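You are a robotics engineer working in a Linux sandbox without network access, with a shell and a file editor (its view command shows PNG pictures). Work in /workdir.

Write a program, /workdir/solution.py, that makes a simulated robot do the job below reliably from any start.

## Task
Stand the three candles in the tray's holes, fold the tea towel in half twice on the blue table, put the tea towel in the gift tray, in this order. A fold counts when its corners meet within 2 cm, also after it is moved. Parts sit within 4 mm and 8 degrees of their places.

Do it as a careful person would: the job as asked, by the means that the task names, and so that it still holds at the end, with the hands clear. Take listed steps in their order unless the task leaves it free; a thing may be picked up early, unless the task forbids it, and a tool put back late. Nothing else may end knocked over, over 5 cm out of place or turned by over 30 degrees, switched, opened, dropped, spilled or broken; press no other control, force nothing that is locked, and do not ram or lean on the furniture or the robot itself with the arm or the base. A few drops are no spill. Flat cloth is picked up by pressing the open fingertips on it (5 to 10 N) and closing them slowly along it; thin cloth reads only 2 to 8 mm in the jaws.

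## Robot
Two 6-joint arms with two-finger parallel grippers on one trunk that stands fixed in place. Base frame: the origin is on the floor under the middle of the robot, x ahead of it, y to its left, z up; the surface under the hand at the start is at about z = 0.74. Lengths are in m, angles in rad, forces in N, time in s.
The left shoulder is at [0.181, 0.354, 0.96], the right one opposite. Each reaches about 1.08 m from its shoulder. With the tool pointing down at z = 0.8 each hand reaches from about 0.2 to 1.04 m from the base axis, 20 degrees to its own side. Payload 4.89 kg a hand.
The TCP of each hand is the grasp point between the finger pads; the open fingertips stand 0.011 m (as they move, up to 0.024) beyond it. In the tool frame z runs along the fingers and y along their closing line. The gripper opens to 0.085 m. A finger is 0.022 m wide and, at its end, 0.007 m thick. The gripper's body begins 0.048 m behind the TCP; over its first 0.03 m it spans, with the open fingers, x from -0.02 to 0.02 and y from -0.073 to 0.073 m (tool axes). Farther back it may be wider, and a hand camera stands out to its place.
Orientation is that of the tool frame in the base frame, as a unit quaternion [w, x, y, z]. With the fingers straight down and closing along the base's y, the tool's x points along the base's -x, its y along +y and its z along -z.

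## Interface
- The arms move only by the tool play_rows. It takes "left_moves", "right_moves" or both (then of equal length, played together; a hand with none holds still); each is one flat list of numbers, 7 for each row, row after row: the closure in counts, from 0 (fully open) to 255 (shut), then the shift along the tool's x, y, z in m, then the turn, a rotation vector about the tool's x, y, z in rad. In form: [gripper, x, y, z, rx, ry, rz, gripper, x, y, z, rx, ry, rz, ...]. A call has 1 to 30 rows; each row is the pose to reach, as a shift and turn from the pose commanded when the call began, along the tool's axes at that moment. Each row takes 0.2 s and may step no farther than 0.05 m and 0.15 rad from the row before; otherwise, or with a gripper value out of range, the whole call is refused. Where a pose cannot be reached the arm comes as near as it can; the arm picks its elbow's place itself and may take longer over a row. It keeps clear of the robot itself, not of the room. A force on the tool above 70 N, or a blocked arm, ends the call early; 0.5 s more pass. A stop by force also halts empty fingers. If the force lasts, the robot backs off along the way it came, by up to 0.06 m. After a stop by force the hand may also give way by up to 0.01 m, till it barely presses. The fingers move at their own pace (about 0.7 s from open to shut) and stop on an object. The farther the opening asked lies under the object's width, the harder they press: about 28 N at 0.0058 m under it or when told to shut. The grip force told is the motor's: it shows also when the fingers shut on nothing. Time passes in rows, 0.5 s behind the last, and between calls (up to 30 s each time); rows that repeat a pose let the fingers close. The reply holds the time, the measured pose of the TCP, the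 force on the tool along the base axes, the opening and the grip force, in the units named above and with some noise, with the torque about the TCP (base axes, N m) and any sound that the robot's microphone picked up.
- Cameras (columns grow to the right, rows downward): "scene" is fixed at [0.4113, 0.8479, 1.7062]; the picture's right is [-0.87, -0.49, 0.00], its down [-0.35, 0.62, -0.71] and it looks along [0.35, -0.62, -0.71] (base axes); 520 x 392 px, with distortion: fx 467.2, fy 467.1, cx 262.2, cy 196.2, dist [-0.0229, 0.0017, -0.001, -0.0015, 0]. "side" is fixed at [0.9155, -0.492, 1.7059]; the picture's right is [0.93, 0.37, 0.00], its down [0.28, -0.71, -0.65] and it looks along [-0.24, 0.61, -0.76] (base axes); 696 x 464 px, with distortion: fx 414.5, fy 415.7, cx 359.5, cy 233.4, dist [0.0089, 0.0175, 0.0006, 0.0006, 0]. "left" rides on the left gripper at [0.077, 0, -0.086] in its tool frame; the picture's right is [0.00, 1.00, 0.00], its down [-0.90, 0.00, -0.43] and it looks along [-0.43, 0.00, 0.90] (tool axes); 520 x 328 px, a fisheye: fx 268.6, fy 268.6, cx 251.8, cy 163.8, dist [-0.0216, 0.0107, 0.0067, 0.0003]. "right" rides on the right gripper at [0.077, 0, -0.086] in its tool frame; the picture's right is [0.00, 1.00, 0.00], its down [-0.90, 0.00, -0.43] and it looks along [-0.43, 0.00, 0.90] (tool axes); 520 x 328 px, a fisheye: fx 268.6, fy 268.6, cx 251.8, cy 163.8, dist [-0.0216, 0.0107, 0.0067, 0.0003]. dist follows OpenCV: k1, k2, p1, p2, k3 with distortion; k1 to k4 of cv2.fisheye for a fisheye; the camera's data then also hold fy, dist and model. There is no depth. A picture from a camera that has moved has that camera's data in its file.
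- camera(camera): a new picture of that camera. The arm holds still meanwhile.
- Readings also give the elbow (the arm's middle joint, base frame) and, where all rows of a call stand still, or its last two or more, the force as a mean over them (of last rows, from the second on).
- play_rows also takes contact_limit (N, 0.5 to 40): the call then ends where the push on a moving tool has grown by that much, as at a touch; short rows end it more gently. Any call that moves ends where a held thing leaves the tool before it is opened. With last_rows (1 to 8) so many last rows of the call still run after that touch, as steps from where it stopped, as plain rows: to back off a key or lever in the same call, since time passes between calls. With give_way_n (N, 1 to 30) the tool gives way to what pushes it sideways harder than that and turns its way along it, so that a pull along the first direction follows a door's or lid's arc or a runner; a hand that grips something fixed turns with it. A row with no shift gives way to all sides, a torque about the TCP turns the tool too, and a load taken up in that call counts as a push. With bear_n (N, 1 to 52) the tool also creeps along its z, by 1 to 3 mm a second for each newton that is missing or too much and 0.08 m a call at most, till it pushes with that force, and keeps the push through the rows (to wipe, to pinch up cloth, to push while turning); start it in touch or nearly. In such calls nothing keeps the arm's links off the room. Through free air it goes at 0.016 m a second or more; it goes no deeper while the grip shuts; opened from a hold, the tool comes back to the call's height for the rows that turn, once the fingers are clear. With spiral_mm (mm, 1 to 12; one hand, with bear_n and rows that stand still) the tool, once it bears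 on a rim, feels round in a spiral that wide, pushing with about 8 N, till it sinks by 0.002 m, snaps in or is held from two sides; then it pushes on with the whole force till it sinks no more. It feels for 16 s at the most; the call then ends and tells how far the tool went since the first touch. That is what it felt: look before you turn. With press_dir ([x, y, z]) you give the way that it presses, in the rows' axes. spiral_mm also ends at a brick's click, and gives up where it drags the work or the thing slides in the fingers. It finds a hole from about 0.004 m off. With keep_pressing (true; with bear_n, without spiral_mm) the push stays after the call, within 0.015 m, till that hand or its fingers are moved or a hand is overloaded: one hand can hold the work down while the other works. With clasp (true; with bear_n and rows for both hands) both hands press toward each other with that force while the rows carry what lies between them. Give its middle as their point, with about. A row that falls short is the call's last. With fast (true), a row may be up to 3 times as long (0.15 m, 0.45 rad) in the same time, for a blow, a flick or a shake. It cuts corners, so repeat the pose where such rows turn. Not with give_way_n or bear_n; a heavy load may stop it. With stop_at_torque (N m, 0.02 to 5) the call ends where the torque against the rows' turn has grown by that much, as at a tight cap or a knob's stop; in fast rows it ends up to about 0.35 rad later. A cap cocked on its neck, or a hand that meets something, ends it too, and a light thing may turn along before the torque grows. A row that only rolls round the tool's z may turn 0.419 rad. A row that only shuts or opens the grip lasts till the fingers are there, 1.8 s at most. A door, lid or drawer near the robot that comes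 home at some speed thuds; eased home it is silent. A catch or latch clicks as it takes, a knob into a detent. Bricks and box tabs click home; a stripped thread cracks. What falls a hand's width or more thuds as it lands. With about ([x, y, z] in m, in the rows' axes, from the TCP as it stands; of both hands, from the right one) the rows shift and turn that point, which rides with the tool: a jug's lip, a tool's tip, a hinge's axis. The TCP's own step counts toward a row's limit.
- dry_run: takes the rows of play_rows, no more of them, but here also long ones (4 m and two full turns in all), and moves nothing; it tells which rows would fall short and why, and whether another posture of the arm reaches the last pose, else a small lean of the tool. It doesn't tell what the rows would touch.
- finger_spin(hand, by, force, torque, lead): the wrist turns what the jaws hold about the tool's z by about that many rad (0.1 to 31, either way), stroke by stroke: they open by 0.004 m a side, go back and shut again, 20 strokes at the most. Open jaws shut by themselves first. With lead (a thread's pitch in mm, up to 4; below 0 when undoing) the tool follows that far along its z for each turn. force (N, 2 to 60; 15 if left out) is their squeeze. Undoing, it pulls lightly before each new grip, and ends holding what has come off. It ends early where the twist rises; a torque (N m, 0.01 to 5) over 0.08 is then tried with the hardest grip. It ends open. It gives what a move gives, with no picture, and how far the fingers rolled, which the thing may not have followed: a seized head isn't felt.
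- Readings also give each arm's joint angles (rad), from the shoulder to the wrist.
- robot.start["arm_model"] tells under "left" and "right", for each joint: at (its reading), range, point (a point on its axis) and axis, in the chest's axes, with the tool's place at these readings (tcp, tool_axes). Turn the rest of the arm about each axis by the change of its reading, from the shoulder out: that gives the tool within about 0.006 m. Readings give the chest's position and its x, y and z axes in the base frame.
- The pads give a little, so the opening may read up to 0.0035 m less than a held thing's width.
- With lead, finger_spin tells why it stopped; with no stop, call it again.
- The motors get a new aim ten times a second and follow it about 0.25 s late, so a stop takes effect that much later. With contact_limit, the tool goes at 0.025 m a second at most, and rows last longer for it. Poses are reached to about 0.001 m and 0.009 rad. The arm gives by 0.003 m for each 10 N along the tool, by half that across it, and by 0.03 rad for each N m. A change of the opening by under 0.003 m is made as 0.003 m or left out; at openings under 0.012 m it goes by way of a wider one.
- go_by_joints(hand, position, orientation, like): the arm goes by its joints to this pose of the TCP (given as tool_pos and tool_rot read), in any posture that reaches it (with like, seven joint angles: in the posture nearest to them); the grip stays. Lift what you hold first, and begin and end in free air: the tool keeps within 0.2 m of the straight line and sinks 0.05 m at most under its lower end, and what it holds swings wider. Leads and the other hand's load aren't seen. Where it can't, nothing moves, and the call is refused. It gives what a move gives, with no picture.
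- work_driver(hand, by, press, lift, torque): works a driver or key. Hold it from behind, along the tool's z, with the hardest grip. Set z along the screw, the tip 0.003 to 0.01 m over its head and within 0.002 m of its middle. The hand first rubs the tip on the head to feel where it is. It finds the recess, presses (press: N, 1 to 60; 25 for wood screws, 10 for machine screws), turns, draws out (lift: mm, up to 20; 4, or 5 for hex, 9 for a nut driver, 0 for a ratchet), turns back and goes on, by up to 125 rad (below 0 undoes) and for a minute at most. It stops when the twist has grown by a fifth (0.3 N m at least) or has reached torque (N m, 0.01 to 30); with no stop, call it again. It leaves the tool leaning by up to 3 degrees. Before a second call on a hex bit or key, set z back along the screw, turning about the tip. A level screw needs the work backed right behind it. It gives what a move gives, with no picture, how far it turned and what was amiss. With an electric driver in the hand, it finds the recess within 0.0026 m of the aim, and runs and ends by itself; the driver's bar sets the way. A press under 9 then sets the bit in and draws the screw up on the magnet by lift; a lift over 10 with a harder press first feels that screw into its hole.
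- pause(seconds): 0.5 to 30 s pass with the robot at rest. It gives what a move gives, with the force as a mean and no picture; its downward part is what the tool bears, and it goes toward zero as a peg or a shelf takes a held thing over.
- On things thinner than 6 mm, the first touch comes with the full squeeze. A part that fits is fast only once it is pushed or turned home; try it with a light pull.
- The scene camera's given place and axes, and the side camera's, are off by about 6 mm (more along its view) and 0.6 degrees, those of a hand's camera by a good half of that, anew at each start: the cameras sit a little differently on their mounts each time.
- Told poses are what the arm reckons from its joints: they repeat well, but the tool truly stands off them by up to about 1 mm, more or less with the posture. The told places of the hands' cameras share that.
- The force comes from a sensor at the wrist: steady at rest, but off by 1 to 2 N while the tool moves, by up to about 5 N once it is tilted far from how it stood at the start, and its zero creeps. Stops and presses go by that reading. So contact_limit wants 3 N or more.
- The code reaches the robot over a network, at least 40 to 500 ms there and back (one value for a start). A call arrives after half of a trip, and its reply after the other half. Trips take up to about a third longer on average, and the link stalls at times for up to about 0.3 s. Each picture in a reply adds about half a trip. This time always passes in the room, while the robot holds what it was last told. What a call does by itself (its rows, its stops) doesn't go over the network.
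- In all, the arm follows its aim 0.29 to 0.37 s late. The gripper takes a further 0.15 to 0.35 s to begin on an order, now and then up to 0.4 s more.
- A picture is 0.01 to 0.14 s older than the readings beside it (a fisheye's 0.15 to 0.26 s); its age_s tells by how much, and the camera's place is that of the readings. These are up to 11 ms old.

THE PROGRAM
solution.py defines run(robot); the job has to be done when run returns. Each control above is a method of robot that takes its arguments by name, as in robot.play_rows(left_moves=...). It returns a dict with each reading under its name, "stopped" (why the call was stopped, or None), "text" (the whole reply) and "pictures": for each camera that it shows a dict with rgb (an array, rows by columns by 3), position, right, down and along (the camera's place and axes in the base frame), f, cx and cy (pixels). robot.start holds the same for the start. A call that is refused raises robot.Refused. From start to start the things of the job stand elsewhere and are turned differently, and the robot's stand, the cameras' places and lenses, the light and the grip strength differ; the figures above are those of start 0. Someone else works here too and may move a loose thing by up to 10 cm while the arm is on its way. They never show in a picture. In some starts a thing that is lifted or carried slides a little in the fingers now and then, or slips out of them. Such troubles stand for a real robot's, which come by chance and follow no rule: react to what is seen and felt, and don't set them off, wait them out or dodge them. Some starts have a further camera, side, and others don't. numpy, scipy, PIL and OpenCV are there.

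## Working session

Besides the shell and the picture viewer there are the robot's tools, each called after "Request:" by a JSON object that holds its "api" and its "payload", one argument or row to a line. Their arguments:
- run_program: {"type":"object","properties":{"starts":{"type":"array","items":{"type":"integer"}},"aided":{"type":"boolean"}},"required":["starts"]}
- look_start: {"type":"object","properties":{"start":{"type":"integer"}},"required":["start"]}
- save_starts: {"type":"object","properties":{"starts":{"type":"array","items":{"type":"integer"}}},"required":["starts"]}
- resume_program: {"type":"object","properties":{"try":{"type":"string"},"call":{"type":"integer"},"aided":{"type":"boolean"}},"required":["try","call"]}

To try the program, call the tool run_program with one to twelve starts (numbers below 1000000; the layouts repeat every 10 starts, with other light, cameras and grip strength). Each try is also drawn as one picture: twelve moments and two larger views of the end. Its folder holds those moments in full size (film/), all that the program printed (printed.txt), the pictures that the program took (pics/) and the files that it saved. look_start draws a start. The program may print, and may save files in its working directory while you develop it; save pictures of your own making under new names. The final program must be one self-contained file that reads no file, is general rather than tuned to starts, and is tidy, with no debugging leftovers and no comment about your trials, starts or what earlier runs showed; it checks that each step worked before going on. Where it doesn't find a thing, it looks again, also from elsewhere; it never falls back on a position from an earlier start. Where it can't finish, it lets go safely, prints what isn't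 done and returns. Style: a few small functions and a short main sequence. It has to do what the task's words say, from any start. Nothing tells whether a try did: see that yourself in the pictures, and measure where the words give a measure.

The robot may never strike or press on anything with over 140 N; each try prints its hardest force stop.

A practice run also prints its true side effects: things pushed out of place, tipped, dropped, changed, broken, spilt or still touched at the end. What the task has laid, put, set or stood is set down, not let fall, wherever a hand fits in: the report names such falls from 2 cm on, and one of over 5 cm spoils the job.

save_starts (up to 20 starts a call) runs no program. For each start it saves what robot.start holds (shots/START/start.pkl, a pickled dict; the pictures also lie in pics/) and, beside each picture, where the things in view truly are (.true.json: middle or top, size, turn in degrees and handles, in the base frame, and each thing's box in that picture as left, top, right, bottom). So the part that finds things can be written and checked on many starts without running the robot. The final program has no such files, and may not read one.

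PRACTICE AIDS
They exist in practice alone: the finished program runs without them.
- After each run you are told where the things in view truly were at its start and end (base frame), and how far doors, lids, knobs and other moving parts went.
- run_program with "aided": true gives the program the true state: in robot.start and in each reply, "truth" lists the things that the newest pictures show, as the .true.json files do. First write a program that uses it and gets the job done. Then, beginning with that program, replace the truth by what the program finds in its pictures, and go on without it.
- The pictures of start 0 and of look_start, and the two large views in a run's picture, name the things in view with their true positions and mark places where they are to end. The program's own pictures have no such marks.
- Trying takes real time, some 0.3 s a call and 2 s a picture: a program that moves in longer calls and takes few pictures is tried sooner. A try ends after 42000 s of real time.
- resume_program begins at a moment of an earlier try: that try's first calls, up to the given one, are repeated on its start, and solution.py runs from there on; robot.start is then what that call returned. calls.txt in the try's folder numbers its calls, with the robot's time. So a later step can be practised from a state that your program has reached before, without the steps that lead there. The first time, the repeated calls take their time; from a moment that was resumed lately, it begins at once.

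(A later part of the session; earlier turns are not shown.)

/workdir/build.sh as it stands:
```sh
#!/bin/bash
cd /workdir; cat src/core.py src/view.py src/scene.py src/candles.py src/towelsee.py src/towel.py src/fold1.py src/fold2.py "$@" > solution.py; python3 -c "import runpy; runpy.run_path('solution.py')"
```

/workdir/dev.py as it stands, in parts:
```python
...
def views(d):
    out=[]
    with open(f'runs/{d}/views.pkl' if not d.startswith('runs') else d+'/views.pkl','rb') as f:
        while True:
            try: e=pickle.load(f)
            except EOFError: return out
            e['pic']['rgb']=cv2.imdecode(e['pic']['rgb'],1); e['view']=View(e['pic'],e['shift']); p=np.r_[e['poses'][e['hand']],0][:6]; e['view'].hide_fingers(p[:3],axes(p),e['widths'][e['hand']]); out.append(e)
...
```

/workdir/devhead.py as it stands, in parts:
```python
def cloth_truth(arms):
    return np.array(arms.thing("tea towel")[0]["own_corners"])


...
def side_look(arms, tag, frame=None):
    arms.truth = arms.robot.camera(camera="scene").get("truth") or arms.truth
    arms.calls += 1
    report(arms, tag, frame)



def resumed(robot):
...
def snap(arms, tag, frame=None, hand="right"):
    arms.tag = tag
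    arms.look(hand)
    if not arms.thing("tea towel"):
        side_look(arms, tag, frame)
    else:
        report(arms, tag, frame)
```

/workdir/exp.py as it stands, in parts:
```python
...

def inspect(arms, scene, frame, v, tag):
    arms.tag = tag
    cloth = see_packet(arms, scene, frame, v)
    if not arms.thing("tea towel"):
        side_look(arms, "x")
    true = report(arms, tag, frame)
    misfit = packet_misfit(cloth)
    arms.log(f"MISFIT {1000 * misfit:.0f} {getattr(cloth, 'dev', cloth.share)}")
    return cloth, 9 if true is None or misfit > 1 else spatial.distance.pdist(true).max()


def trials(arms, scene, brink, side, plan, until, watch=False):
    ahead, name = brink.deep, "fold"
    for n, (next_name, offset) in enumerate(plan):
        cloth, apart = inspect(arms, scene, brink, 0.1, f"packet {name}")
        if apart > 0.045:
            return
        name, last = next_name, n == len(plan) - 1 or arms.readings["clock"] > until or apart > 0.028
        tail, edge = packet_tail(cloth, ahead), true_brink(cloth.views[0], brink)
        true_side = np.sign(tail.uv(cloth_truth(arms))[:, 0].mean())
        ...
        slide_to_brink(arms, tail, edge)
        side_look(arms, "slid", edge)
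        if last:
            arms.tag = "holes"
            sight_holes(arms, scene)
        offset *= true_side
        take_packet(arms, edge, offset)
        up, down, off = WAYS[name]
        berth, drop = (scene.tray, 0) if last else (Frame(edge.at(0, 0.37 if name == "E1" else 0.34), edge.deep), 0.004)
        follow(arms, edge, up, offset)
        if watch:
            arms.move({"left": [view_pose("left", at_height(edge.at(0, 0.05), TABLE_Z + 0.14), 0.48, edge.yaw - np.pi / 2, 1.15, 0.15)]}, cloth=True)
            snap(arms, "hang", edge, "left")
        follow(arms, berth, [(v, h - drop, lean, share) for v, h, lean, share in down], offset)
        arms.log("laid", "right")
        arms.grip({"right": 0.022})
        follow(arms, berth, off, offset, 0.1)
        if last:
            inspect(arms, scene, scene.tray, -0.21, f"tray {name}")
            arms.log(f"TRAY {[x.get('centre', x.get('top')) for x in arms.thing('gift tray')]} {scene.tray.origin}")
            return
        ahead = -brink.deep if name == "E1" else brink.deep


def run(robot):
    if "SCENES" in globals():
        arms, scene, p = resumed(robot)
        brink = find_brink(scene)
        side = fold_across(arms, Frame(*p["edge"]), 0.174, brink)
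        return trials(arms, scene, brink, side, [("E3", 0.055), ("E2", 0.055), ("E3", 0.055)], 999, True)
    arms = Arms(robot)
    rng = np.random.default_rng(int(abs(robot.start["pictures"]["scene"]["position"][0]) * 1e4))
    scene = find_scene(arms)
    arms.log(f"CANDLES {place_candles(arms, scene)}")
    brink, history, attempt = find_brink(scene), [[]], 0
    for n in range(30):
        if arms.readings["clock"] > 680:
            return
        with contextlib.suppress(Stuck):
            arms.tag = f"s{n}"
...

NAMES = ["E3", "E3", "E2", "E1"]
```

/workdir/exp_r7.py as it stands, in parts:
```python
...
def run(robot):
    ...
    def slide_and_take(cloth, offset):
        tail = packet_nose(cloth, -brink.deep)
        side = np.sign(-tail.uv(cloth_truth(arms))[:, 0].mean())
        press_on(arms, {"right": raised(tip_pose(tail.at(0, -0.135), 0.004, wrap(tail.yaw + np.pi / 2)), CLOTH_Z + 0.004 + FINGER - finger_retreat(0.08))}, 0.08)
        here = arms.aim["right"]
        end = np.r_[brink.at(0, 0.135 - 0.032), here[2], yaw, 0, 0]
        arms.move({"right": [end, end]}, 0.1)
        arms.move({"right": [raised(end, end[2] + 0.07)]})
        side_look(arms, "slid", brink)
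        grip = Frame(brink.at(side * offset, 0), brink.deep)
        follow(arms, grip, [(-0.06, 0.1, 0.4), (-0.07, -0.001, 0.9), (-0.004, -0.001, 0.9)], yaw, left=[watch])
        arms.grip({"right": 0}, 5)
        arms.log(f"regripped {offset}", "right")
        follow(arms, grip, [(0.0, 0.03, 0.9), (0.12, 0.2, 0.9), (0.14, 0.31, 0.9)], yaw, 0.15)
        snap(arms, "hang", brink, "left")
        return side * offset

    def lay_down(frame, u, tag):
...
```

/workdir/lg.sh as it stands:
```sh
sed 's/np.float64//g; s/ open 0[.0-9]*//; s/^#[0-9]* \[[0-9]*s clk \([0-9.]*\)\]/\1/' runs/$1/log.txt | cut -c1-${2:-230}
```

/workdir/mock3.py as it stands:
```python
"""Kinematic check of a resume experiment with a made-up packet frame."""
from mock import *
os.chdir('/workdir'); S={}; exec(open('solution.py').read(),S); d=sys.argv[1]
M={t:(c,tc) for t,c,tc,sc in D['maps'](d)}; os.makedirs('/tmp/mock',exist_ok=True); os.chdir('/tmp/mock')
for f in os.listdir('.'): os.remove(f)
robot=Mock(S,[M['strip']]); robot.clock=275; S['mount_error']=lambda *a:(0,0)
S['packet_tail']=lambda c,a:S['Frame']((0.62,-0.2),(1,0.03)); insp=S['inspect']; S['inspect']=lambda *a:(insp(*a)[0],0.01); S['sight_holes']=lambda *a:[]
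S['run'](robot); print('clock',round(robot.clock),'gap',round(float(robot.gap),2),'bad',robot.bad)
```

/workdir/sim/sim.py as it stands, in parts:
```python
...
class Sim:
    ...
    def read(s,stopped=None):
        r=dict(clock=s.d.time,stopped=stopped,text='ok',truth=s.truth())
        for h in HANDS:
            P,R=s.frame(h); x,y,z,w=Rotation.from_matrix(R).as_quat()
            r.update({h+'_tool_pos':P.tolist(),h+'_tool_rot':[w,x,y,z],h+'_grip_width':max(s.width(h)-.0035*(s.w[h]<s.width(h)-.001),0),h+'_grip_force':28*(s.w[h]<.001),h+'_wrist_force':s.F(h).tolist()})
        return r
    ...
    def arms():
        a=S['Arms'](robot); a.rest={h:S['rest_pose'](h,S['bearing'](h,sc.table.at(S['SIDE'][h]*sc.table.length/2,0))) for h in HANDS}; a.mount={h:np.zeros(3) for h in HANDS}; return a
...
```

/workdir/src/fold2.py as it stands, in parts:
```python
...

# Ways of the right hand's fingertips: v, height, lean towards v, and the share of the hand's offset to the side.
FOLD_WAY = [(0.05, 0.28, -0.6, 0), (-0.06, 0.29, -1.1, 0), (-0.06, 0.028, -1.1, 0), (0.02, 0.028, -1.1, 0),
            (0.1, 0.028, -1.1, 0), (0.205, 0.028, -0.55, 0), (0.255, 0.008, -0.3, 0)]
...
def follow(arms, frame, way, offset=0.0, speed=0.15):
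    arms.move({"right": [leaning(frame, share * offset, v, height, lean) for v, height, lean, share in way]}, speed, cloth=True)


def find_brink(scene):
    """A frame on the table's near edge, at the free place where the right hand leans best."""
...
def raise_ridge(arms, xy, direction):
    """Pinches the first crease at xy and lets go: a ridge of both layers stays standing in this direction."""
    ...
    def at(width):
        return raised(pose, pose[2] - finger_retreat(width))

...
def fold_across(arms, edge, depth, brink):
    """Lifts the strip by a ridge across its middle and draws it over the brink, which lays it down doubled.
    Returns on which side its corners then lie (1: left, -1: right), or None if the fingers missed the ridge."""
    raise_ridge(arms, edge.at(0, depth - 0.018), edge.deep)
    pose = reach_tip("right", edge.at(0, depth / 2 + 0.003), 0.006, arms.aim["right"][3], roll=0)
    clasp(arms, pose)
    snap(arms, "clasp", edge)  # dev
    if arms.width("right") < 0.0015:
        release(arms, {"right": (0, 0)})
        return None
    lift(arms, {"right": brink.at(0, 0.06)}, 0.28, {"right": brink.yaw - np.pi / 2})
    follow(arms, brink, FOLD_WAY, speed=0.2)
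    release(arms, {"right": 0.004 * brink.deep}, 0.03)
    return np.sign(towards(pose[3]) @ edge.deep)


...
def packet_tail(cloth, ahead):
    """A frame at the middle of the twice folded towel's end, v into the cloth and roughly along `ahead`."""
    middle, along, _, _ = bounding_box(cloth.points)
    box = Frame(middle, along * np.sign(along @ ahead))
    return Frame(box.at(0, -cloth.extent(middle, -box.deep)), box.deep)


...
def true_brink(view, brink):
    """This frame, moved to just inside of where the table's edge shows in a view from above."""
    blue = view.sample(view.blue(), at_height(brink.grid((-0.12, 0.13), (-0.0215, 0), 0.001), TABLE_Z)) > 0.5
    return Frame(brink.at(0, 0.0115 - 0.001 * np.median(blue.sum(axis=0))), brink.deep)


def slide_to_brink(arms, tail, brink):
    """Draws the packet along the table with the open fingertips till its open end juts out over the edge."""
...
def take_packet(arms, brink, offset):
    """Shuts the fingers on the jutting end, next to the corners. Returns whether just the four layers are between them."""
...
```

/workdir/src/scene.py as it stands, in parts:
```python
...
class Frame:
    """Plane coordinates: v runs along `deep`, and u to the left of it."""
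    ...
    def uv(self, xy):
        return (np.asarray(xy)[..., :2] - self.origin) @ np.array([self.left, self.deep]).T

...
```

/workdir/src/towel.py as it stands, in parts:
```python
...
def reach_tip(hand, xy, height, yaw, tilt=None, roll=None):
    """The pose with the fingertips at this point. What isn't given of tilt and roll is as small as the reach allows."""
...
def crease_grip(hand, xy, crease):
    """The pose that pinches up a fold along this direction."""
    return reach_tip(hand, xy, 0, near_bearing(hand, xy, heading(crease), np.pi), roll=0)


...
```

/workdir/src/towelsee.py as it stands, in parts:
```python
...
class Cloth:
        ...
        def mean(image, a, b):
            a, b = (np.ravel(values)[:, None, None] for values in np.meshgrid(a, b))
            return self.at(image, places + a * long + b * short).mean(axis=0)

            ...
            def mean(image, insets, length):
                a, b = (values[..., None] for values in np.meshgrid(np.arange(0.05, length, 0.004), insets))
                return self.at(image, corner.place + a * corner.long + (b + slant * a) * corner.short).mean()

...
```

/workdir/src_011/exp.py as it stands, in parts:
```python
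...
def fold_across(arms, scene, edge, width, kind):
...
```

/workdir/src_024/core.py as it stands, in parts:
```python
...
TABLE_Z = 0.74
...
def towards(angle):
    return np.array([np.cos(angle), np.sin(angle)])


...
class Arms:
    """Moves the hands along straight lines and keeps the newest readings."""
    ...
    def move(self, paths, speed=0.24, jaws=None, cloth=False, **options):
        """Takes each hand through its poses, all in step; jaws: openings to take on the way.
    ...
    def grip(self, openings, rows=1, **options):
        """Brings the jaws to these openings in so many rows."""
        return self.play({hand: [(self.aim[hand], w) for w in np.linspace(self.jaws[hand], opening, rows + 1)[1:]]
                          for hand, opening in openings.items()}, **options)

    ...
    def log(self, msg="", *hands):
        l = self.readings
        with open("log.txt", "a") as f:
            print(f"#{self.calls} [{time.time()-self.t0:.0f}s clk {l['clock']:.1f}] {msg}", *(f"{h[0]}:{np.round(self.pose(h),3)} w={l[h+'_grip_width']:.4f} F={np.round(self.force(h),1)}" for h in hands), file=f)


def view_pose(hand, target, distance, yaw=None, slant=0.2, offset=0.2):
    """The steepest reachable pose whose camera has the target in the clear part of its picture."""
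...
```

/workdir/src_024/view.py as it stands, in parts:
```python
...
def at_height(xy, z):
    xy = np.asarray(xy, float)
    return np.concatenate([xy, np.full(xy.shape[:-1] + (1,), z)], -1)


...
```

View /workdir/pics/m.png

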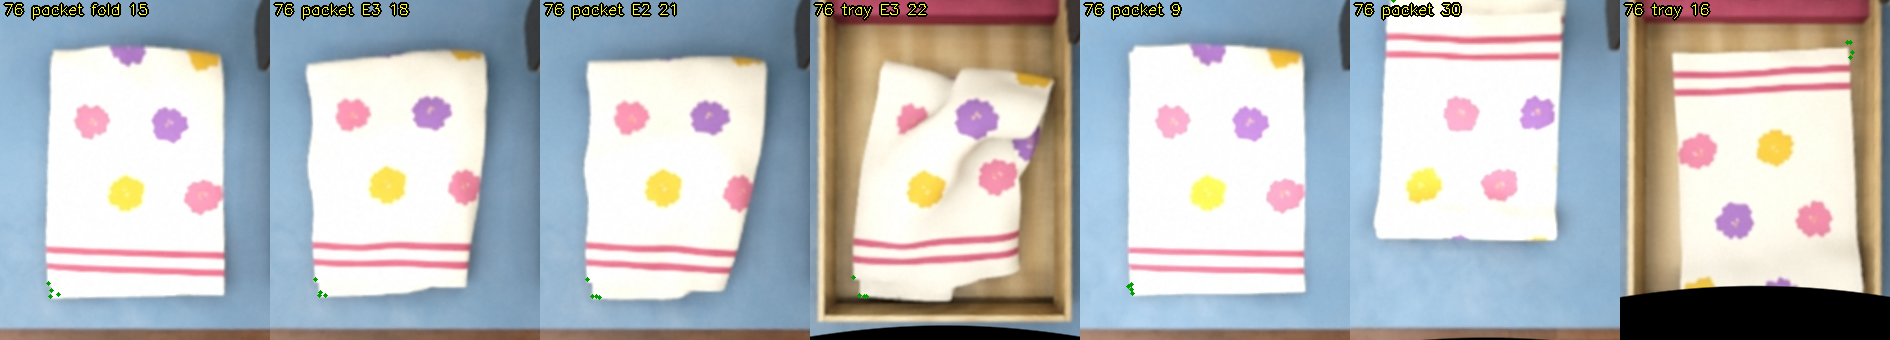

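```bash
cd /workdir; for r in 020 021 022 023 024; do echo $r; sh lg.sh ${r}_start76 150 | grep -E "==|TAKEN|laid|VARIANT" | grep -v "clasp"; done; cat exp_r8.py | head -60
```

```text
020
303.6 == side held: [[83, 219, 17], [59, 198, 0], [64, 211, 12], [71, 221, 10]] top 0.768 pairs [12, 14, 18, 21, 28, 36]
306.3 == side open: [[83, 219, 17], [59, 198, 0], [63, 212, 12], [71, 221, 9]] top 0.768 pairs [12, 15, 19, 22, 27, 36]
312.5 == packet: [[83, 219, 17], [59, 198, 0], [63, 212, 12], [71, 221, 9]] top 0.768 pairs [12, 15, 19, 22, 27, 36]
319.4 == nudged at [0.    0.173] by ((-0.015), 0): [[61, 225, 10], [46, 202, 0], [51, 219, 0], [57, 226, 3]] top 0.762 pairs [8, 10, 15, 18, 27, 29]
325.1 == nudged at [0.045 0.173] by ((0.0), 0.015): [[59, 240, 2], [46, 215, 0], [47, 237, 0], [53, 245, 0]] top 0.761 pairs [8, 10, 13, 22, 28, 31]
330.7 == nudged at [0.045 0.173] by ((0.015), 0): [[76, 239, 2], [61, 215, 0], [63, 236, 0], [70, 244, 0]] top 0.761 pairs [8, 11, 13, 21, 28, 30]
336.3 == nudged at [0.045 0.173] by ((0.0), -0.015): [[80, 224, 3], [65, 201, 0], [68, 223, 0], [72, 229, 0]] top 0.763 pairs [7, 10, 12, 22, 28, 29]
342.0 == nudged at [0.045 0.173] by ((-0.015), 0): [[66, 227, 1], [51, 202, 0], [57, 226, 0], [60, 232, 1]] top 0.757 pairs [7, 8, 9, 25, 29, 31]
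347.7 == nudged at [0.045 0.173] by ((0.0), 0.012): [[64, 238, 1], [50, 213, 0], [57, 237, 0], [58, 243, 1]] top 0.758 pairs [6, 7, 8, 25, 29, 31]
350.2 == packet: [[64, 238, 1], [50, 213, 0], [57, 237, 0], [58, 243, 1]] top 0.758 pairs [6, 7, 8, 25, 29, 31]
355.0 == side again: [[64, 238, 1], [50, 213, 0], [57, 237, 0], [58, 243, 1]] top 0.758 pairs [6, 7, 8, 25, 29, 31]
358.4 == side shut: [[64, 236, 2], [50, 211, 0], [57, 236, 0], [58, 241, 1]] top 0.758 pairs [5, 7, 8, 26, 29, 31]
375.9 == tray held 0: [[-93, -324, 0], [-72, -322, 0], [-69, -331, 0], [-69, -333, 1]] top 0.792 pairs [2, 9, 11, 21, 25, 26]
385.8 == tray held 1: [[-101, -342, 0], [-63, -342, 0], [-72, -347, 1], [-70, -351, 2]] top 0.776 pairs [5, 10, 12, 29, 32, 38]
394.2 == tray held 2: [[-101, -339, 0], [-62, -338, 0], [-70, -344, 1], [-67, -348, 1]] top 0.777 pairs [5, 10, 11, 31, 35, 39]
401.1 == tray: [[-101, -338, 0], [-62, -338, 0], [-70, -344, 1], [-67, -348, 1]] top 0.766 pairs [5, 10, 11, 32, 35, 39]
408.4 == tray nudged at [-0.025 -0.27 ] by ((0.035), (-0.005)): [[-61, -352, 0], [-23, -347, 0], [-30, -354, 1], [-26, -358, 1]] top 0.772 pairs [6, 1
415.0 == tray nudged at [-0.025 -0.27 ] by ((0.035), (-0.001)): [[-19, -359, 0], [17, -349, 0], [11, -357, 1], [15, -360, 1]] top 0.779 pairs [5, 10, 
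417.8 == tray: [[-19, -359, 0], [17, -349, 0], [11, -357, 1], [15, -360, 1]] top 0.779 pairs [5, 10, 11, 30, 34, 37]
021
299.7 == hang 0.9 0.05: [[-40, -80, 50], [-57, -47, 65], [-59, -50, 52], [-53, -57, 54]] top 1.042 pairs [9, 13, 15, 27, 36, 40]
304.9 == laid 0.9 0.05: [[-71, 15, 3], [-75, 34, 0], [-70, 20, 0], [-66, 17, 3]] top 0.783 pairs [5, 6, 6, 15, 19, 20]
310.7 == hang -1.1 0.035: [[-53, -91, 61], [-62, -59, 52], [-59, -64, 47], [-53, -69, 51]] top 1.039 pairs [8, 9, 13, 24, 31, 34]
315.1 == laid -1.1 0.035: [[-83, 27, 4], [-70, 25, 0], [-79, 23, 1], [-73, 23, 6]] top 0.769 pairs [6, 7, 8, 9, 11, 14]
320.6 == hang 0.9 0.04: [[-50, -60, 50], [-68, -19, 64], [-64, -25, 49], [-59, -28, 51]] top 1.041 pairs [6, 17, 18, 33, 38, 47]
325.9 == laid 0.9 0.04: [[-74, 16, 2], [-74, 34, 0], [-67, 16, 0], [-66, 18, 3]] top 0.784 pairs [4, 7, 8, 18, 18, 19]
331.7 == hang -1.1 0.028: [[-44, -97, 59], [-59, -64, 50], [-53, -62, 44], [-46, -67, 48]] top 1.039 pairs [9, 9, 13, 32, 37, 39]
336.1 == laid -1.1 0.028: [[-82, 25, 3], [-75, 26, 0], [-79, 18, 1], [-71, 19, 6]] top 0.769 pairs [8, 8, 9, 9, 10, 13]
351.0 == top-sweep 0: [[88, 216, 0], [5, 188, 0], [13, 216, 0], [58, 230, 3]] top 0.768 pairs [29, 33, 47, 68, 75, 88]
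358.0 == top-sweep 1: [[94, 214, 0], [-14, 195, 0], [33, 214, 0], [62, 225, 8]] top 0.774 pairs [32, 35, 51, 61, 82, 110]
362.7 == hang plain: [[51, -69, 52], [12, -107, 63], [31, -58, 41], [35, -40, 45]] top 1.046 pairs [19, 25, 34, 56, 57, 73]
366.9 == laid plain: [[87, -16, 1], [-33, -20, 10], [27, -25, 9], [66, -26, -8]] top 0.772 pairs [25, 43, 60, 61, 101, 120]
374.7 == packet: [[87, -16, 1], [-33, -20, 10], [27, -25, 9], [66, -26, -8]] top 0.772 pairs [25, 43, 60, 61, 101, 120]
380.5 == side open: [[87, -16, 1], [-33, -20, 10], [27, -25, 9], [66, -26, -8]] top 0.772 pairs [25, 43, 60, 61, 101, 120]
393.3 == side shut: [[87, -16, 1], [-36, -24, 16], [27, -25, 12], [65, -28, -6]] top 0.773 pairs [26, 42, 62, 63, 103, 124]
396.5 == hang E: [[0, -93, 217], [-35, -48, 316], [0, -66, 283], [-7, -82, 237]] top 1.064 pairs [24, 49, 51, 71, 90, 114]
405.1 == tray held 0: [[-44, -251, 5], [-36, -290, 43], [76, -306, 5], [-10, -267, 5]] top 0.795 pairs [38, 51, 55, 94, 119, 132]
411.7 == tray held 1: [[-48, -259, 5], [-36, -290, 43], [-1, -286, 5], [-3, -279, 5]] top 0.798 pairs [7, 49, 50, 52, 52, 54]
418.6 == tray: [[-49, -259, 5], [-37, -310, 16], [0, -286, 5], [-3, -278, 5]] top 0.798 pairs [9, 45, 48, 50, 54, 56]
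022
302.0 == laid: [[84, 34, 0], [81, 36, 7], [80, 27, 6], [81, 31, 1]] top 0.769 pairs [4, 6, 8, 8, 9, 10]
309.1 == packet: [[84, 35, 0], [81, 36, 7], [80, 27, 6], [81, 31, 1]] top 0.756 pairs [5, 6, 8, 8, 9, 11]
325.0 == packet: [[-83, 221, 0], [-81, 218, 7], [-79, 228, 6], [-79, 224, 1]] top 0.754 pairs [5, 6, 8, 9, 10, 10]
340.5 == hang: [[-56, -78, 88], [-70, -50, 84], [-67, -49, 74], [-63, -60, 78]] top 1.054 pairs [10, 12, 14, 22, 32, 34]
349.4 == N tray 0: [[-72, -189, 28], [-80, -296, 5], [-85, -301, 6], [-36, -257, 25]] top 0.781 pairs [7, 62, 69, 77, 110, 115]
359.5 == N tray 1: [[-103, -280, 7], [-18, -283, 5], [-24, -291, 5], [-55, -247, 6]] top 0.781 pairs [10, 52, 54, 58, 80, 85]
369.9 == laid: [[-106, -6, 0], [3, -20, 0], [-3, -25, 0], [-10, -18, -1]] top 0.775 pairs [8, 10, 13, 97, 105, 110]
377.8 == packet: [[-106, -2, 0], [3, -17, 0], [-4, -23, 1], [-11, -16, 0]] top 0.777 pairs [9, 10, 14, 96, 104, 110]
391.8 == hang: [[-12, 13, 224], [3, -22, 310], [-3, -16, 312], [-82, -1, 255]] top 1.064 pairs [9, 78, 93, 94, 99, 103]
400.8 == E tray 0: [[-20, -104, 5], [-30, -83, 24], [-37, -82, 28], [-111, -124, 21]] top 0.79 pairs [8, 30, 36, 85, 91, 95]
410.4 == E tray 1: [[-22, -108, 5], [-30, -84, 22], [-38, -82, 26], [-78, -126, 9]] top 0.792 pairs [9, 30, 37, 59, 62, 65]
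418.1 == tray: [[-23, -109, 5], [-23, -69, 19], [-32, -62, 16], [-79, -122, 9]] top 0.778 pairs [12, 42, 49, 58, 77, 78]
023
309.1 == packet: [[86, 36, 0], [74, 31, 8], [74, 23, 6], [78, 28, 0]] top 0.757 pairs [8, 9, 9, 11, 15, 19]
318.6 == slid: [[95, -14, 0], [82, -20, 8], [82, -27, 6], [87, -23, 0]] top 0.757 pairs [7, 9, 10, 12, 16, 19]
330.3 == hang: [[9, 70, 292], [80, 122, 320], [79, 114, 325], [27, 93, 299]] top 1.076 pairs [9, 30, 62, 64, 89, 92]
334.9 == over: [[26, -131, 242], [78, -76, 262], [78, -83, 267], [31, -103, 244]] top 1.019 pairs [9, 29, 56, 57, 75, 78]
338.5 == tray 0: [[62, -311, 6], [81, -306, 38], [75, -321, 25], [76, -300, 10]] top 0.789 pairs [18, 21, 25, 26, 29, 38]
347.0 == over: [[63, -114, 237], [80, -75, 262], [79, -82, 266], [44, -99, 231]] top 1.019 pairs [8, 25, 46, 49, 52, 53]
351.4 == table 0: [[22, -305, 0], [66, -317, 11], [49, -325, 9], [61, -296, 0]] top 0.789 pairs [19, 24, 33, 35, 40, 47]
359.3 == packet: [[21, 55, 0], [80, 42, 11], [59, 34, 0], [64, 66, 0]] top 0.774 pairs [25, 31, 32, 43, 44, 61]
369.4 == slid: [[18, -7, 0], [86, -16, 15], [80, -21, -1], [71, 12, 0]] top 0.769 pairs [18, 34, 35, 56, 64, 70]
390.5 == hang: [[12, 124, 321], [85, 125, 329], [82, 121, 328], [68, 120, 294]] top 1.079 pairs [5, 37, 39, 62, 70, 73]
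394.9 == over: [[14, -72, 258], [86, -70, 267], [84, -73, 266], [70, -76, 232]] top 1.016 pairs [4, 37, 39, 62, 70, 73]
398.5 == tray 0.03: [[-11, -302, 18], [87, -308, 38], [84, -313, 37], [56, -296, 5]] top 0.787 pairs [6, 46, 47, 69, 98, 100]
406.1 == over: [[2, -73, 254], [88, -69, 269], [84, -76, 264], [71, -61, 231]] top 1.016 pairs [9, 39, 42, 74, 83, 87]
409.7 == table 0.03: [[-10, -302, 14], [87, -307, 38], [84, -312, 36], [64, -295, 0]] top 0.786 pairs [6, 45, 46, 76, 97, 100]
417.6 == packet: [[-5, 56, 0], [91, 49, 3], [87, 43, 0], [66, 79, 0]] top 0.772 pairs [8, 39, 42, 75, 93, 96]
427.6 == slid: [[-7, -17, 0], [90, -17, 4], [87, -22, -3], [62, 13, 0]] top 0.765 pairs [9, 41, 43, 75, 94, 97]
440.1 == hang: [[-5, 135, 317], [91, 125, 321], [88, 119, 321], [73, 135, 291]] top 1.077 pairs [7, 36, 37, 82, 94, 97]
444.6 == over: [[-7, -62, 258], [89, -72, 262], [86, -77, 262], [71, -61, 232]] top 1.018 pairs [6, 37, 37, 82, 94, 97]
448.1 == tray last: [[-7, -301, 31], [90, -307, 38], [87, -313, 38], [65, -290, 10]] top 0.79 pairs [7, 41, 42, 76, 95, 97]
456.5 == tray: [[-6, -326, 5], [90, -329, 8], [86, -334, 5], [63, -298, 5]] top 0.772 pairs [7, 41, 43, 74, 92, 96]
024
308.7 == packet: [[85, 34, 0], [82, 36, 7], [81, 27, 5], [82, 31, 1]] top 0.756 pairs [4, 6, 8, 8, 9, 9]
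318.3 == slid: [[89, -21, 0], [86, -19, 7], [86, -28, 5], [86, -24, 1]] top 0.755 pairs [4, 6, 8, 8, 9, 9]
345.0 == probed: [[90, -30, -17], [88, -44, -2], [87, -48, -5], [88, -39, -12]] top 0.755 pairs [5, 10, 11, 11, 21, 22]
359.6 == hang: [[52, -63, 313], [46, -65, 359], [50, -59, 329], [49, -59, 321]] top 1.1 pairs [8, 9, 17, 31, 39, 46]
369.4 == tray medium: [[92, -113, 33], [83, -91, 70], [85, -105, 43], [85, -107, 35]] top 0.811 pairs [8, 9, 15, 30, 39, 44]
382.9 == table medium: [[92, -113, 28], [82, -92, 66], [84, -105, 39], [85, -107, 30]] top 0.807 pairs [9, 9, 16, 30, 39, 45]
390.4 == packet: [[94, 310, 11], [90, 338, 0], [86, 336, 11], [89, 319, 18]] top 0.762 pairs [12, 12, 19, 26, 27, 30]
405.1 == slid: [[-95, 0, 13], [-99, -24, -8], [-95, -25, 8], [-95, -8, 17]] top 0.761 pairs [9, 17, 19, 25, 30, 32]
423.6 == hang: [[-58, -47, 331], [-27, -84, 323], [-50, -59, 347], [-55, -51, 341]] top 1.088 pairs [11, 11, 22, 42, 47, 49]
433.1 == tray tilt: [[-95, -86, 16], [-83, -118, 45], [-91, -81, 39], [-93, -82, 24]] top 0.786 pairs [9, 15, 24, 38, 43, 45]
445.6 == tray low: [[-94, -83, 16], [-86, -115, 45], [-92, -81, 39], [-93, -80, 21]] top 0.786 pairs [6, 18, 23, 35, 43, 44]
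453.6 == tray: [[-95, -78, 5], [-95, -63, 10], [-92, -63, 5], [-97, -73, 7]] top 0.766 pairs [6, 6, 11, 11, 15, 16]


def leaning(frame, v, height, yaw, lean, u=0, tilt=0):
    """Shut fingertips here that point along the frame's v by lean; less far back where the arm's reach ends."""
    sign = np.sign(across(towards(yaw)) @ frame.deep)
    poses = [tip_pose(frame.at(u, v), height, yaw, tilt, sign * more) for more in np.arange(lean, 0.91, 0.05)]
    return next((pose for pose in poses if spare_reach("right", pose) > 0.01), poses[0])


def follow(arms, frame, way, yaw, speed=0.2, **more):
    arms.move({"right": [leaning(frame, v, height, yaw, *rest) for v, height, *rest in way], **more}, speed, cloth=True)


def top_view(arms, scene, frame, v, tag):
    arms.move({"right": [raised(arms.aim["right"], max(arms.aim["right"][2], 0.86)), view_pose("right", at_height(frame.at(0, v), TABLE_Z), 0.36, frame.yaw, 0, 0.2)]}, jaws={"right": JAW_SPAN})
    arms.tag = tag
    cloth = Cloth(scene, [arms.look("right")])
    report(arms, tag, frame)
    return cloth


def run(robot):
    arms, scene, p = resumed(robot)
    edge, depth = Frame(*p["edge"]), 0.174
    raise_ridge(arms, edge.at(0, depth - 0.018), edge.deep)
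    clasp(arms, reach_tip("right", edge.at(0, depth / 2 + 0.003), 0.006, arms.aim["right"][3], roll=0))
    brink, tray, yaw = Frame((0.59, -0.12), (1, 0)), scene.tray, -np.pi / 2
    watch = view_pose("left", at_height(brink.at(0, -0.03), TABLE_Z + 0.14), 0.48, brink.yaw - np.pi / 2, 1.15, 0.15)

    def slide(cloth, sign):
        tail = packet_nose(cloth, sign * brink.deep)
        press_on(arms, {"right": raised(tip_pose(tail.at(0, -0.135), 0.004, wrap(tail.yaw + np.pi / 2)), CLOTH_Z + 0.004 + FINGER - finger_retreat(0.08))}, 0.08)
        here = arms.aim["right"]
        end = np.r_[brink.at(0, 0.135 - 0.034), here[2], yaw, 0, 0]
        arms.move({"right": [np.r_[here[:3], end[3:]], end, end]}, 0.1)
        arms.move({"right": [raised(end, end[2] + 0.07)]})
        side_look(arms, "slid", brink)
        return np.sign(brink.uv(cloth_truth(arms))[:, 0].mean())

    def take(u, probes=(), tilt=0):
        follow(arms, brink, [(-0.06, 0.1, 0.4, u), (-0.07, -0.001, 0.9, u), (-0.004, -0.001, 0.9, u)], yaw, left=[watch])
        for there in probes:
            follow(arms, brink, [(-0.004, -0.001, 0.9, there)], yaw, 0.1)
            arms.grip({"right": 0}, 4)
            arms.log(f"probe {there:.3f}", "right")
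            arms.grip({"right": 0.07})
        if probes:
            side_look(arms, "probed", brink)
            follow(arms, brink, [(-0.004, -0.001, 0.9, u)], yaw, 0.1)
        arms.grip({"right": 0}, 5)
        arms.log(f"regripped {u}", "right")
        follow(arms, brink, [(0.0, 0.03, 0.9, u), (0.08, 0.2, 0.9, 0.7 * u, tilt), (0.08, 0.31, 0.7, 0.3 * u, tilt), (-0.04, 0.31, 0.5, 0.3 * u, tilt)], yaw, 0.15)
        snap(arms, "hang", brink, "left")

    def lay_down(frame, u, tag, low=False, tilt=0, floor=0):
        way = [(-0.41, 0.31, 0.5, 0.3 * u, tilt)]
        way += ([(-0.43, 0.075, 0.2, 0.6 * u, tilt), (-0.3, 0.075, 0, 0.8 * u, tilt / 2), (-0.2, 0.05, 0, u)] if low else
                [(-0.41, 0.225, 0.5, 0.3 * u, tilt), (-0.3, 0.19, 0.3, 0.5 * u, tilt), (-0.2, 0.11, 0.1, 0.8 * u, tilt / 2), (-0.12, 0.04, 0, u)])
        follow(arms, frame, way + [(-0.095, 0.017 - floor, -0.1, u)], yaw, 0.12)
        side_look(arms, tag, frame)
```

```bash
cd /workdir; python3 - <<'E'
s=open('exp.py').read()
a=s.index('BACK = '); b=s.index('def inspect')
s=s[:a]+'''UP = [(0, 0.03, 0.9, 1), (0.08, 0.2, 0.9, 0.7), (0.08, 0.31, 0.7, 0.3), (-0.04, 0.31, 0.5, 0.3)]
OFF = [(-0.085, 0.03, -0.05, 1), (-0.085, 0.1, 0, 1)]


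def down_way(*leans):
    return [(v, h, lean, share) for (v, h, share), lean in zip([(-0.41, 0.31, 0.3), (-0.41, 0.225, 0.3), (-0.3, 0.19, 0.5), (-0.2, 0.11, 0.8), (-0.12, 0.04, 1), (-0.095, 0.017, 1)], leans)]


WAYS = {"E1": (UP, down_way(0.5, 0.5, 0.3, 0.1, 0, -0.1), OFF),
        "E5": (UP, down_way(0.3, 0, -0.5, -0.5, -0.25, -0.1), OFF),
        "E6": (UP, down_way(0.3, -0.3, -0.9, -0.8, -0.25, -0.1), OFF)}


'''+s[b:]
s=s.replace('0.37 if name == "E1" else 0.34','0.37').replace('ahead = -brink.deep if name == "E1" else brink.deep','ahead = -brink.deep')
s=s.replace('[("E3", 0.055), ("E2", 0.055), ("E3", 0.055)], 999, True)','[("E5", 0.055), ("E6", 0.055), ("E5", 0.055)], 999)')
s=s.replace('NAMES = ["E3", "E3", "E2", "E1"]','NAMES = ["E1", "E5"]')
open('exp.py','w').write(s)
s=open('src/fold2.py').read()
s=s.replace('''    raise_ridge(arms, edge.at(0, depth - 0.018), edge.deep)
    pose = reach_tip("right", edge.at(0, depth / 2 + 0.003), 0.006, arms.aim["right"][3], roll=0)
''','''    side = np.sign(towards(crease_grip("right", edge.at(0, depth), edge.deep)[3]) @ edge.deep)
    raise_ridge(arms, edge.at(-side * SETBACK / 2, depth - 0.018), edge.deep)
    pose = reach_tip("right", edge.at(-side * SETBACK / 2, depth / 2 + 0.003), 0.006, arms.aim["right"][3], roll=0)
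''').replace("    return np.sign(towards(pose[3]) @ edge.deep)\n","    return side\n")
s=s.replace('''
# Ways of''','''SETBACK = 0.005  # the upper half is folded this much short: it creeps forward when the packet is turned over

# Ways of''')
open('src/fold2.py','w').write(s)
E
./build.sh scenes.py devhead.py exp.py; python3 mock3.py 013_start76 | tail -5
```

```text
clock 390 gap 0.54 bad 0
```

Request:
{"api": "resume_program", "payload": {
  "try": "013_start76",
  "call": 122,
  "aided": true
}}

```text
start 76: the program ran to its end; ended at 438 s after 61 calls; force stops 0; side effects: none; picture: runs/026_start76/film.png
truly, at the start (base frame, m): amber candle middle [0.86, 0.249, 0.775], turned -47.0 degrees; amber candle middle [0.982, 0.296, 0.775], turned 72.0 degrees; amber candle middle [0.778, 0.225, 0.775], turned -70.0 degrees; tea towel middle [0.774, -0.097, 0.763], its own corners [[0.892, -0.006, 0.741], [0.829, -0.137, 0.741], [0.655, -0.161, 0.741], [0.755, -0.02, 0.774]], 24% lying open; blue table top [0.93, -0.13, 0.74], turned -90.0 degrees; gift tray top [0.775, -0.465, 0.745], turned -90.0 degrees
truly, at the end (base frame, m): amber candle middle [0.96, -0.465, 0.78], turned -99.0 degrees; amber candle middle [0.958, -0.391, 0.78], turned 22.0 degrees; amber candle middle [0.959, -0.538, 0.78], turned -119.0 degrees; tea towel middle [0.69, -0.227, 0.749], its own corners [[0.708, -0.346, 0.741], [0.618, -0.334, 0.741], [0.603, -0.335, 0.746], [0.714, -0.346, 0.742]], 22% lying open; blue table top [0.93, -0.13, 0.74], turned -90.0 degrees; gift tray top [0.775, -0.465, 0.745], turned -90.0 degrees; gift tray middle [0.815, -0.465, 0.76], turned -90.0 degrees
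```

```bash
cd /workdir; sh lg.sh 026_start76 170| cut -c1-170; python3 t41.py 026_start76
```

```text
275.6 resumed 013_start76:122
285.9 pinched 0.055 r:[ 0.77  -0.014  0.766 -0.008  0.002  0.004] w=0.0043 F=[ 0.2 -0.1  8.7]
293.5 clasped 0.04 r:[ 0.703 -0.014  0.771 -0.014 -0.     0.004] w=0.0036 F=[ 0.2 -0.2 -0.2]
293.5 == clasp: [[235, 26, 1], [-230, 21, 3], [-239, 25, 0], [230, 30, 0]] top 0.77 pairs [6, 10, 460, 465, 469, 474]
297.9 lifted r:[ 0.65  -0.197  1.045 -1.572  0.004  0.001] w=0.0036 F=[ 0.5  0.2 -0.6]
310.4 == packet fold: [[85, 32, 0], [85, 37, 6], [82, 27, 5], [80, 30, 1]] top 0.76 pairs [5, 5, 8, 8, 10, 10]
310.4 MISFIT 8 box 254 x 182 fill 0.982
310.4 !VARIANT E5 0.055 side 1.0 1.0 brink -1 [ 0.5895 -0.1975]
320.0 == slid: [[87, -23, 0], [86, -18, 6], [84, -28, 5], [83, -24, 1]] top 0.755 pairs [4, 6, 8, 8, 8, 10]
328.0 TAKEN 0.055 r:[ 0.566 -0.143  0.764 -1.566  0.004  0.906] w=0.0043 F=[-0.1 -0.5  1.6]
337.4 laid r:[ 0.866 -0.143  0.779 -1.574  0.002 -0.109] w=0.0041 F=[-0.2 -0.1  0.9]
343.9 == packet E5: [[82, 304, 7], [83, 311, 0], [78, 315, 2], [77, 312, 6]] top 0.787 pairs [5, 7, 9, 9, 10, 13]
343.9 MISFIT 8 box 251 x 183 fill 0.861
343.9 !VARIANT E6 0.055 side 1.0 -1.0 brink -1 [ 0.5895 -0.1975]
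357.6 == slid: [[-105, -1, 7], [-114, -3, 0], [-112, -8, 3], [-106, -8, 5]] top 0.773 pairs [6, 6, 7, 11, 11, 12]
376.2 TAKEN -0.055 r:[ 0.566 -0.253  0.762 -1.575 -0.002  0.905] w=0.0069 F=[ 0.1 -0.6  0.6]
385.9 laid r:[ 0.867 -0.254  0.783 -1.574  0.004 -0.106] w=0.0048 F=[-1.4  0.5  7.8]
393.8 == packet E6: [[-102, 298, 0], [-112, 294, 6], [-109, 303, 5], [-102, 307, 1]] top 0.782 pairs [9, 9, 10, 10, 12, 17]
393.8 MISFIT 14 box 257 x 183 fill 0.806
393.8 !VARIANT E5 0.055 side 1.0 1.0 brink -1 [ 0.5895 -0.1975]
407.5 == slid: [[-149, 119, 0], [-137, 29, 0], [-139, 14, 5], [-149, 125, 1]] top 0.781 pairs [6, 16, 91, 97, 106, 112]
411.2 holes [(array([ 0.9686, -0.5468]), np.float32(0.10832777)), (array([ 0.9556, -0.4635]), np.float32(0.10883599)), (array([ 0.9675, -0.3819]), np.float32(0.090716176)
420.1 TAKEN 0.055 r:[ 0.566 -0.143  0.761 -1.57   0.005  0.894] w=0.0000 F=[-0.7 -0.7  0. ]
430.9 laid r:[ 0.86  -0.41   0.782 -1.574  0.002 -0.106] w=0.0000 F=[ 0.2 -0.3 -0.2]
437.6 == tray E5: [[118, -246, 0], [130, -336, 0], [129, -351, 5], [118, -240, 1]] top 0.781 pairs [6, 16, 91, 97, 106, 112]
437.6 MISFIT 38 box 210 x 198 fill 0.922
437.6 TRAY [[0.775, -0.465, 0.745], [0.815, -0.465, 0.76]] [ 0.954 -0.464]
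```

View /workdir/pics/m.png

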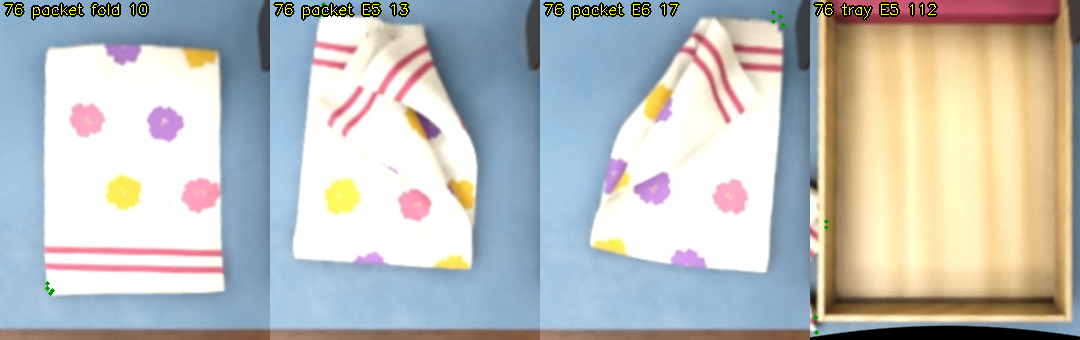

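```bash
cd /workdir; ls -la sim | head -20; head -c 600 rig.py; nproc; python3 -c "import mujoco" ; python3 t29.py 024_start76; cat t29.py
```

```text
total 72
drwxr-xr-x  2 agent agent  4096 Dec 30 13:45 .
drwxr-xr-x 12 agent agent  4096 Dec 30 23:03 ..
-rw-r--r--  1 agent agent  9281 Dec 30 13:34 MUJOCO_LOG.TXT
-rw-r--r--  1 agent agent   616 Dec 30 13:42 a.txt
-rw-r--r--  1 agent agent   609 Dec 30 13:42 b.txt
-rw-r--r--  1 agent agent   614 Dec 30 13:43 c.txt
-rwxr-xr-x  1 agent agent   105 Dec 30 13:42 run.sh
-rw-r--r--  1 agent agent  1126 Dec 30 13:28 s0.py
-rw-r--r--  1 agent agent   954 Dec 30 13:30 s1.py
-rw-r--r--  1 agent agent   432 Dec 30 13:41 s2.py
-rw-r--r--  1 agent agent   928 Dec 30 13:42 s3.py
-rw-r--r--  1 agent agent   439 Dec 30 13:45 s4.py
-rw-r--r--  1 agent agent 15734 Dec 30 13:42 sim.py
import time, pickle
import cv2
import numpy as np
from scipy.spatial.transform import Rotation
np.set_printoptions(precision=4, suppress=True)
HANDS = ("left", "right")
UP = np.array([0, 0, 1.0])

def attitude(yaw, tilt=0.0):
    return Rotation.from_euler("ZY", [yaw, np.pi - tilt]).as_matrix()

def turn_between(a, b):
    return Rotation.from_matrix(a.T @ b).as_rotvec()

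class Rig:
    def __init__(self, robot):
        self.robot, self.last = robot, robot.start
        self.aim = {h: self.pose(h) for h in HANDS}
        self.grip = {h: (0 if self.last[h+"_grip_width"] > 0.083 else 255 if sel2
exec(open('dev2.py').read())
ims=[]
for d in sys.argv[1:]:
  for e in views(d):
    t=e['tag']; r=e['view'].rgb
    if t.startswith('side'): ims.append(label(cv2.resize(r[30:140,165:335][::-1,::-1],None,fx=2.7,fy=2.7,interpolation=cv2.INTER_CUBIC),t))
    elif t in('scooped','hung','clasp'): ims.append(label(cv2.resize(r[130:328,100:405],None,fx=1.5,fy=1.5,interpolation=cv2.INTER_CUBIC),t))
    elif t.startswith('top'): ims.append(label(cv2.resize(r[40:260,90:420],None,fx=1.39,fy=1.35,interpolation=cv2.INTER_CUBIC),t))
    elif t.startswith('hang'): ims.append(label(cv2.resize(r[0:230,80:435][::-1,::-1],None,fx=1.29,fy=1.29,interpolation=cv2.INTER_CUBIC),t))
    elif t in('packet','tray'): ims.append(label(cv2.resize(r[10:240,80:435],None,fx=1.29,fy=1.29,interpolation=cv2.INTER_CUBIC),t))
grid(ims,4)
```

View /workdir/pics/m.png

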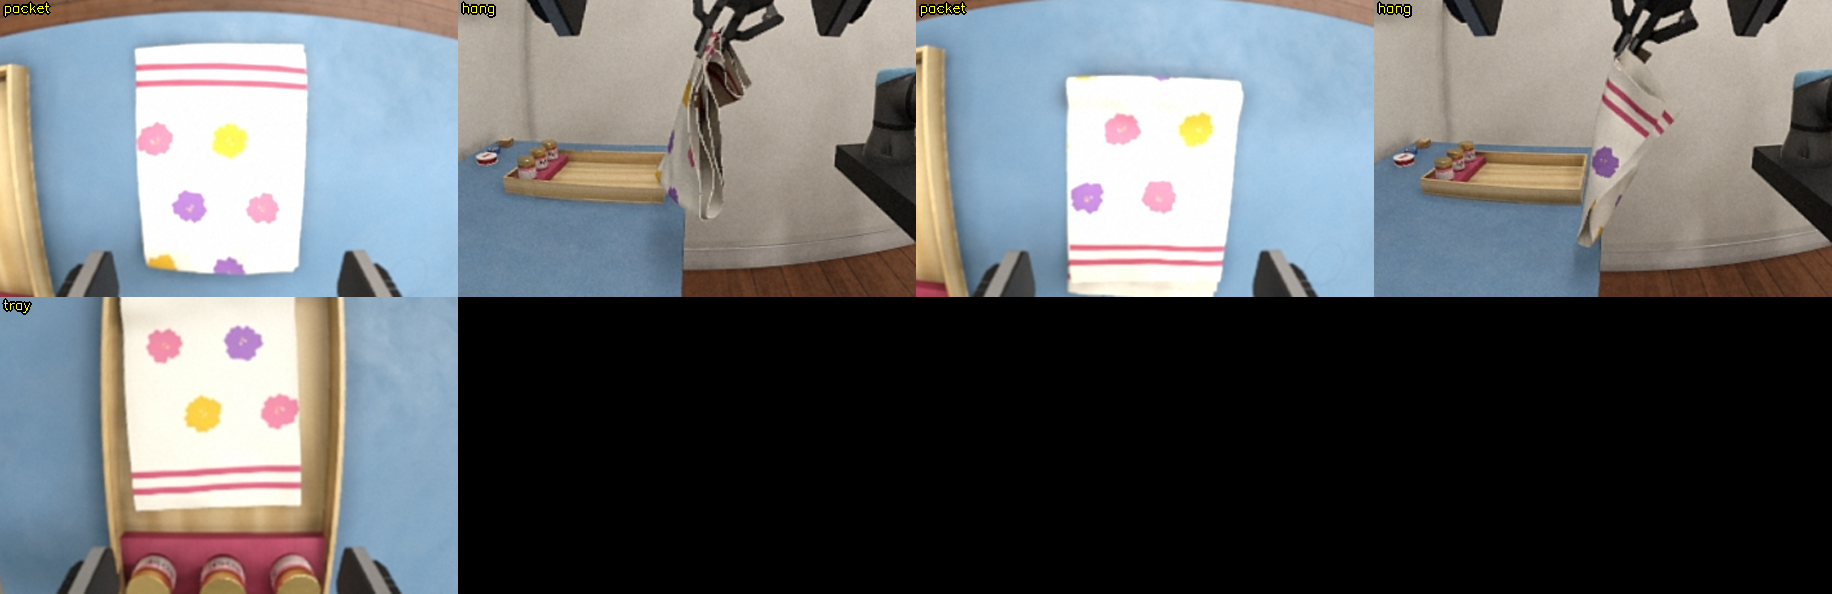

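```bash
cd /workdir; cp exp.py exp_r9.py; python3 - <<'E'
s=open('exp.py').read()
a=s.index('def trials'); b=s.index('    arms = Arms(robot)\n    rng')
s=s[:a]+'''def trials(arms, scene, brink, plan):
    ahead, name = brink.deep, "fold"
    for n, (offset, names) in enumerate(plan):
        cloth, apart = inspect(arms, scene, brink, 0.1 + 0.06 * (n > 0), f"packet {name}")
        if apart > 0.045 or (n and len(cloth.points) * 4e-6 < 0.04):
            return
        tail, edge = packet_tail(cloth, ahead), true_brink(cloth.views[0], brink) if n == 0 else edge
        offset *= np.sign(tail.uv(cloth_truth(arms))[:, 0].mean())
        arms.log(f"!VARIANT {names} {offset}")
        slide_to_brink(arms, tail, edge)
        side_look(arms, "slid", edge)
        take_packet(arms, edge, offset)
        follow(arms, edge, UP, offset)
        berth = Frame(edge.at(0, 0.37), edge.deep)
        arms.move({"left": [view_pose("left", at_height(edge.at(0, 0.13), TABLE_Z + 0.08), 0.5, edge.yaw - np.pi / 2 + 0.3, 0.95, 0.15)]}, cloth=True)
        snap(arms, f"hang {offset:.3f}", edge, "left")
        for k, name in enumerate(names):
            if k:
                follow(arms, berth, [(-0.15, 0.15, 0.5, 0.7), (-0.2, 0.3, 0.7, 0.3)], offset, 0.24)
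            follow(arms, berth, [(v, h - 0.004, lean, share) for v, h, lean, share in WAYS[name][1]], offset)
            snap(arms, f"hang laid {name}", edge, "left")
        arms.grip({"right": 0.022})
        follow(arms, berth, OFF, offset, 0.1)
        ahead = -brink.deep
    inspect(arms, scene, brink, 0.16, f"packet {name}")


def run(robot):
    if "SCENES" in globals():
        import os
        arms, scene, p = resumed(robot)
        brink = find_brink(scene)
        first = 0.005 + 0.035 * os.urandom(1)[0] / 255
        arms.log(f"first {first} {time.ctime()}")
        side = fold_across(arms, Frame(*p["edge"]), 0.174, brink)
        return trials(arms, scene, brink, [(first, ["E7", "E5", "E1"]), (0.065 - first, ["E1", "E7"])])
'''+s[b:]
s=s.replace('''"E6": (UP, down_way(0.3, -0.3, -0.9, -0.8, -0.25, -0.1), OFF)}''','''"E7": (UP, down_way(0.8, 0.9, 0.9, 0.8, 0.4, -0.1), OFF)}''')
open('exp.py','w').write(s)
E
./build.sh scenes.py devhead.py exp.py; python3 mock3.py 013_start76 | tail -5
```

```text
clock 397 gap 0.26 bad 0
```

Request:
{"api": "resume_program", "payload": {
  "try": "013_start76",
  "call": 122,
  "aided": true
}}

```text
start 76: the program ran to its end; ended at 433 s after 60 calls; force stops 0; side effects: none; picture: runs/027_start76/film.png
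truly, at the start (base frame, m): amber candle middle [0.86, 0.249, 0.775], turned -47.0 degrees; amber candle middle [0.982, 0.296, 0.775], turned 72.0 degrees; amber candle middle [0.778, 0.225, 0.775], turned -70.0 degrees; tea towel middle [0.774, -0.097, 0.763], its own corners [[0.892, -0.006, 0.741], [0.829, -0.137, 0.741], [0.655, -0.161, 0.741], [0.755, -0.02, 0.774]], 24% lying open; blue table top [0.93, -0.13, 0.74], turned -90.0 degrees; gift tray top [0.775, -0.465, 0.745], turned -90.0 degrees
truly, at the end (base frame, m): amber candle middle [0.96, -0.465, 0.78], turned -99.0 degrees; amber candle middle [0.958, -0.391, 0.78], turned 22.0 degrees; amber candle middle [0.959, -0.538, 0.78], turned -119.0 degrees; tea towel middle [0.715, -0.189, 0.756], its own corners [[0.783, -0.259, 0.741], [0.663, -0.224, 0.765], [0.834, -0.323, 0.741], [0.801, -0.236, 0.741]], 23% lying open; blue table top [0.93, -0.13, 0.74], turned -90.0 degrees; gift tray top [0.775, -0.465, 0.745], turned -90.0 degrees; gift tray middle [0.815, -0.465, 0.76], turned -90.0 degrees
```

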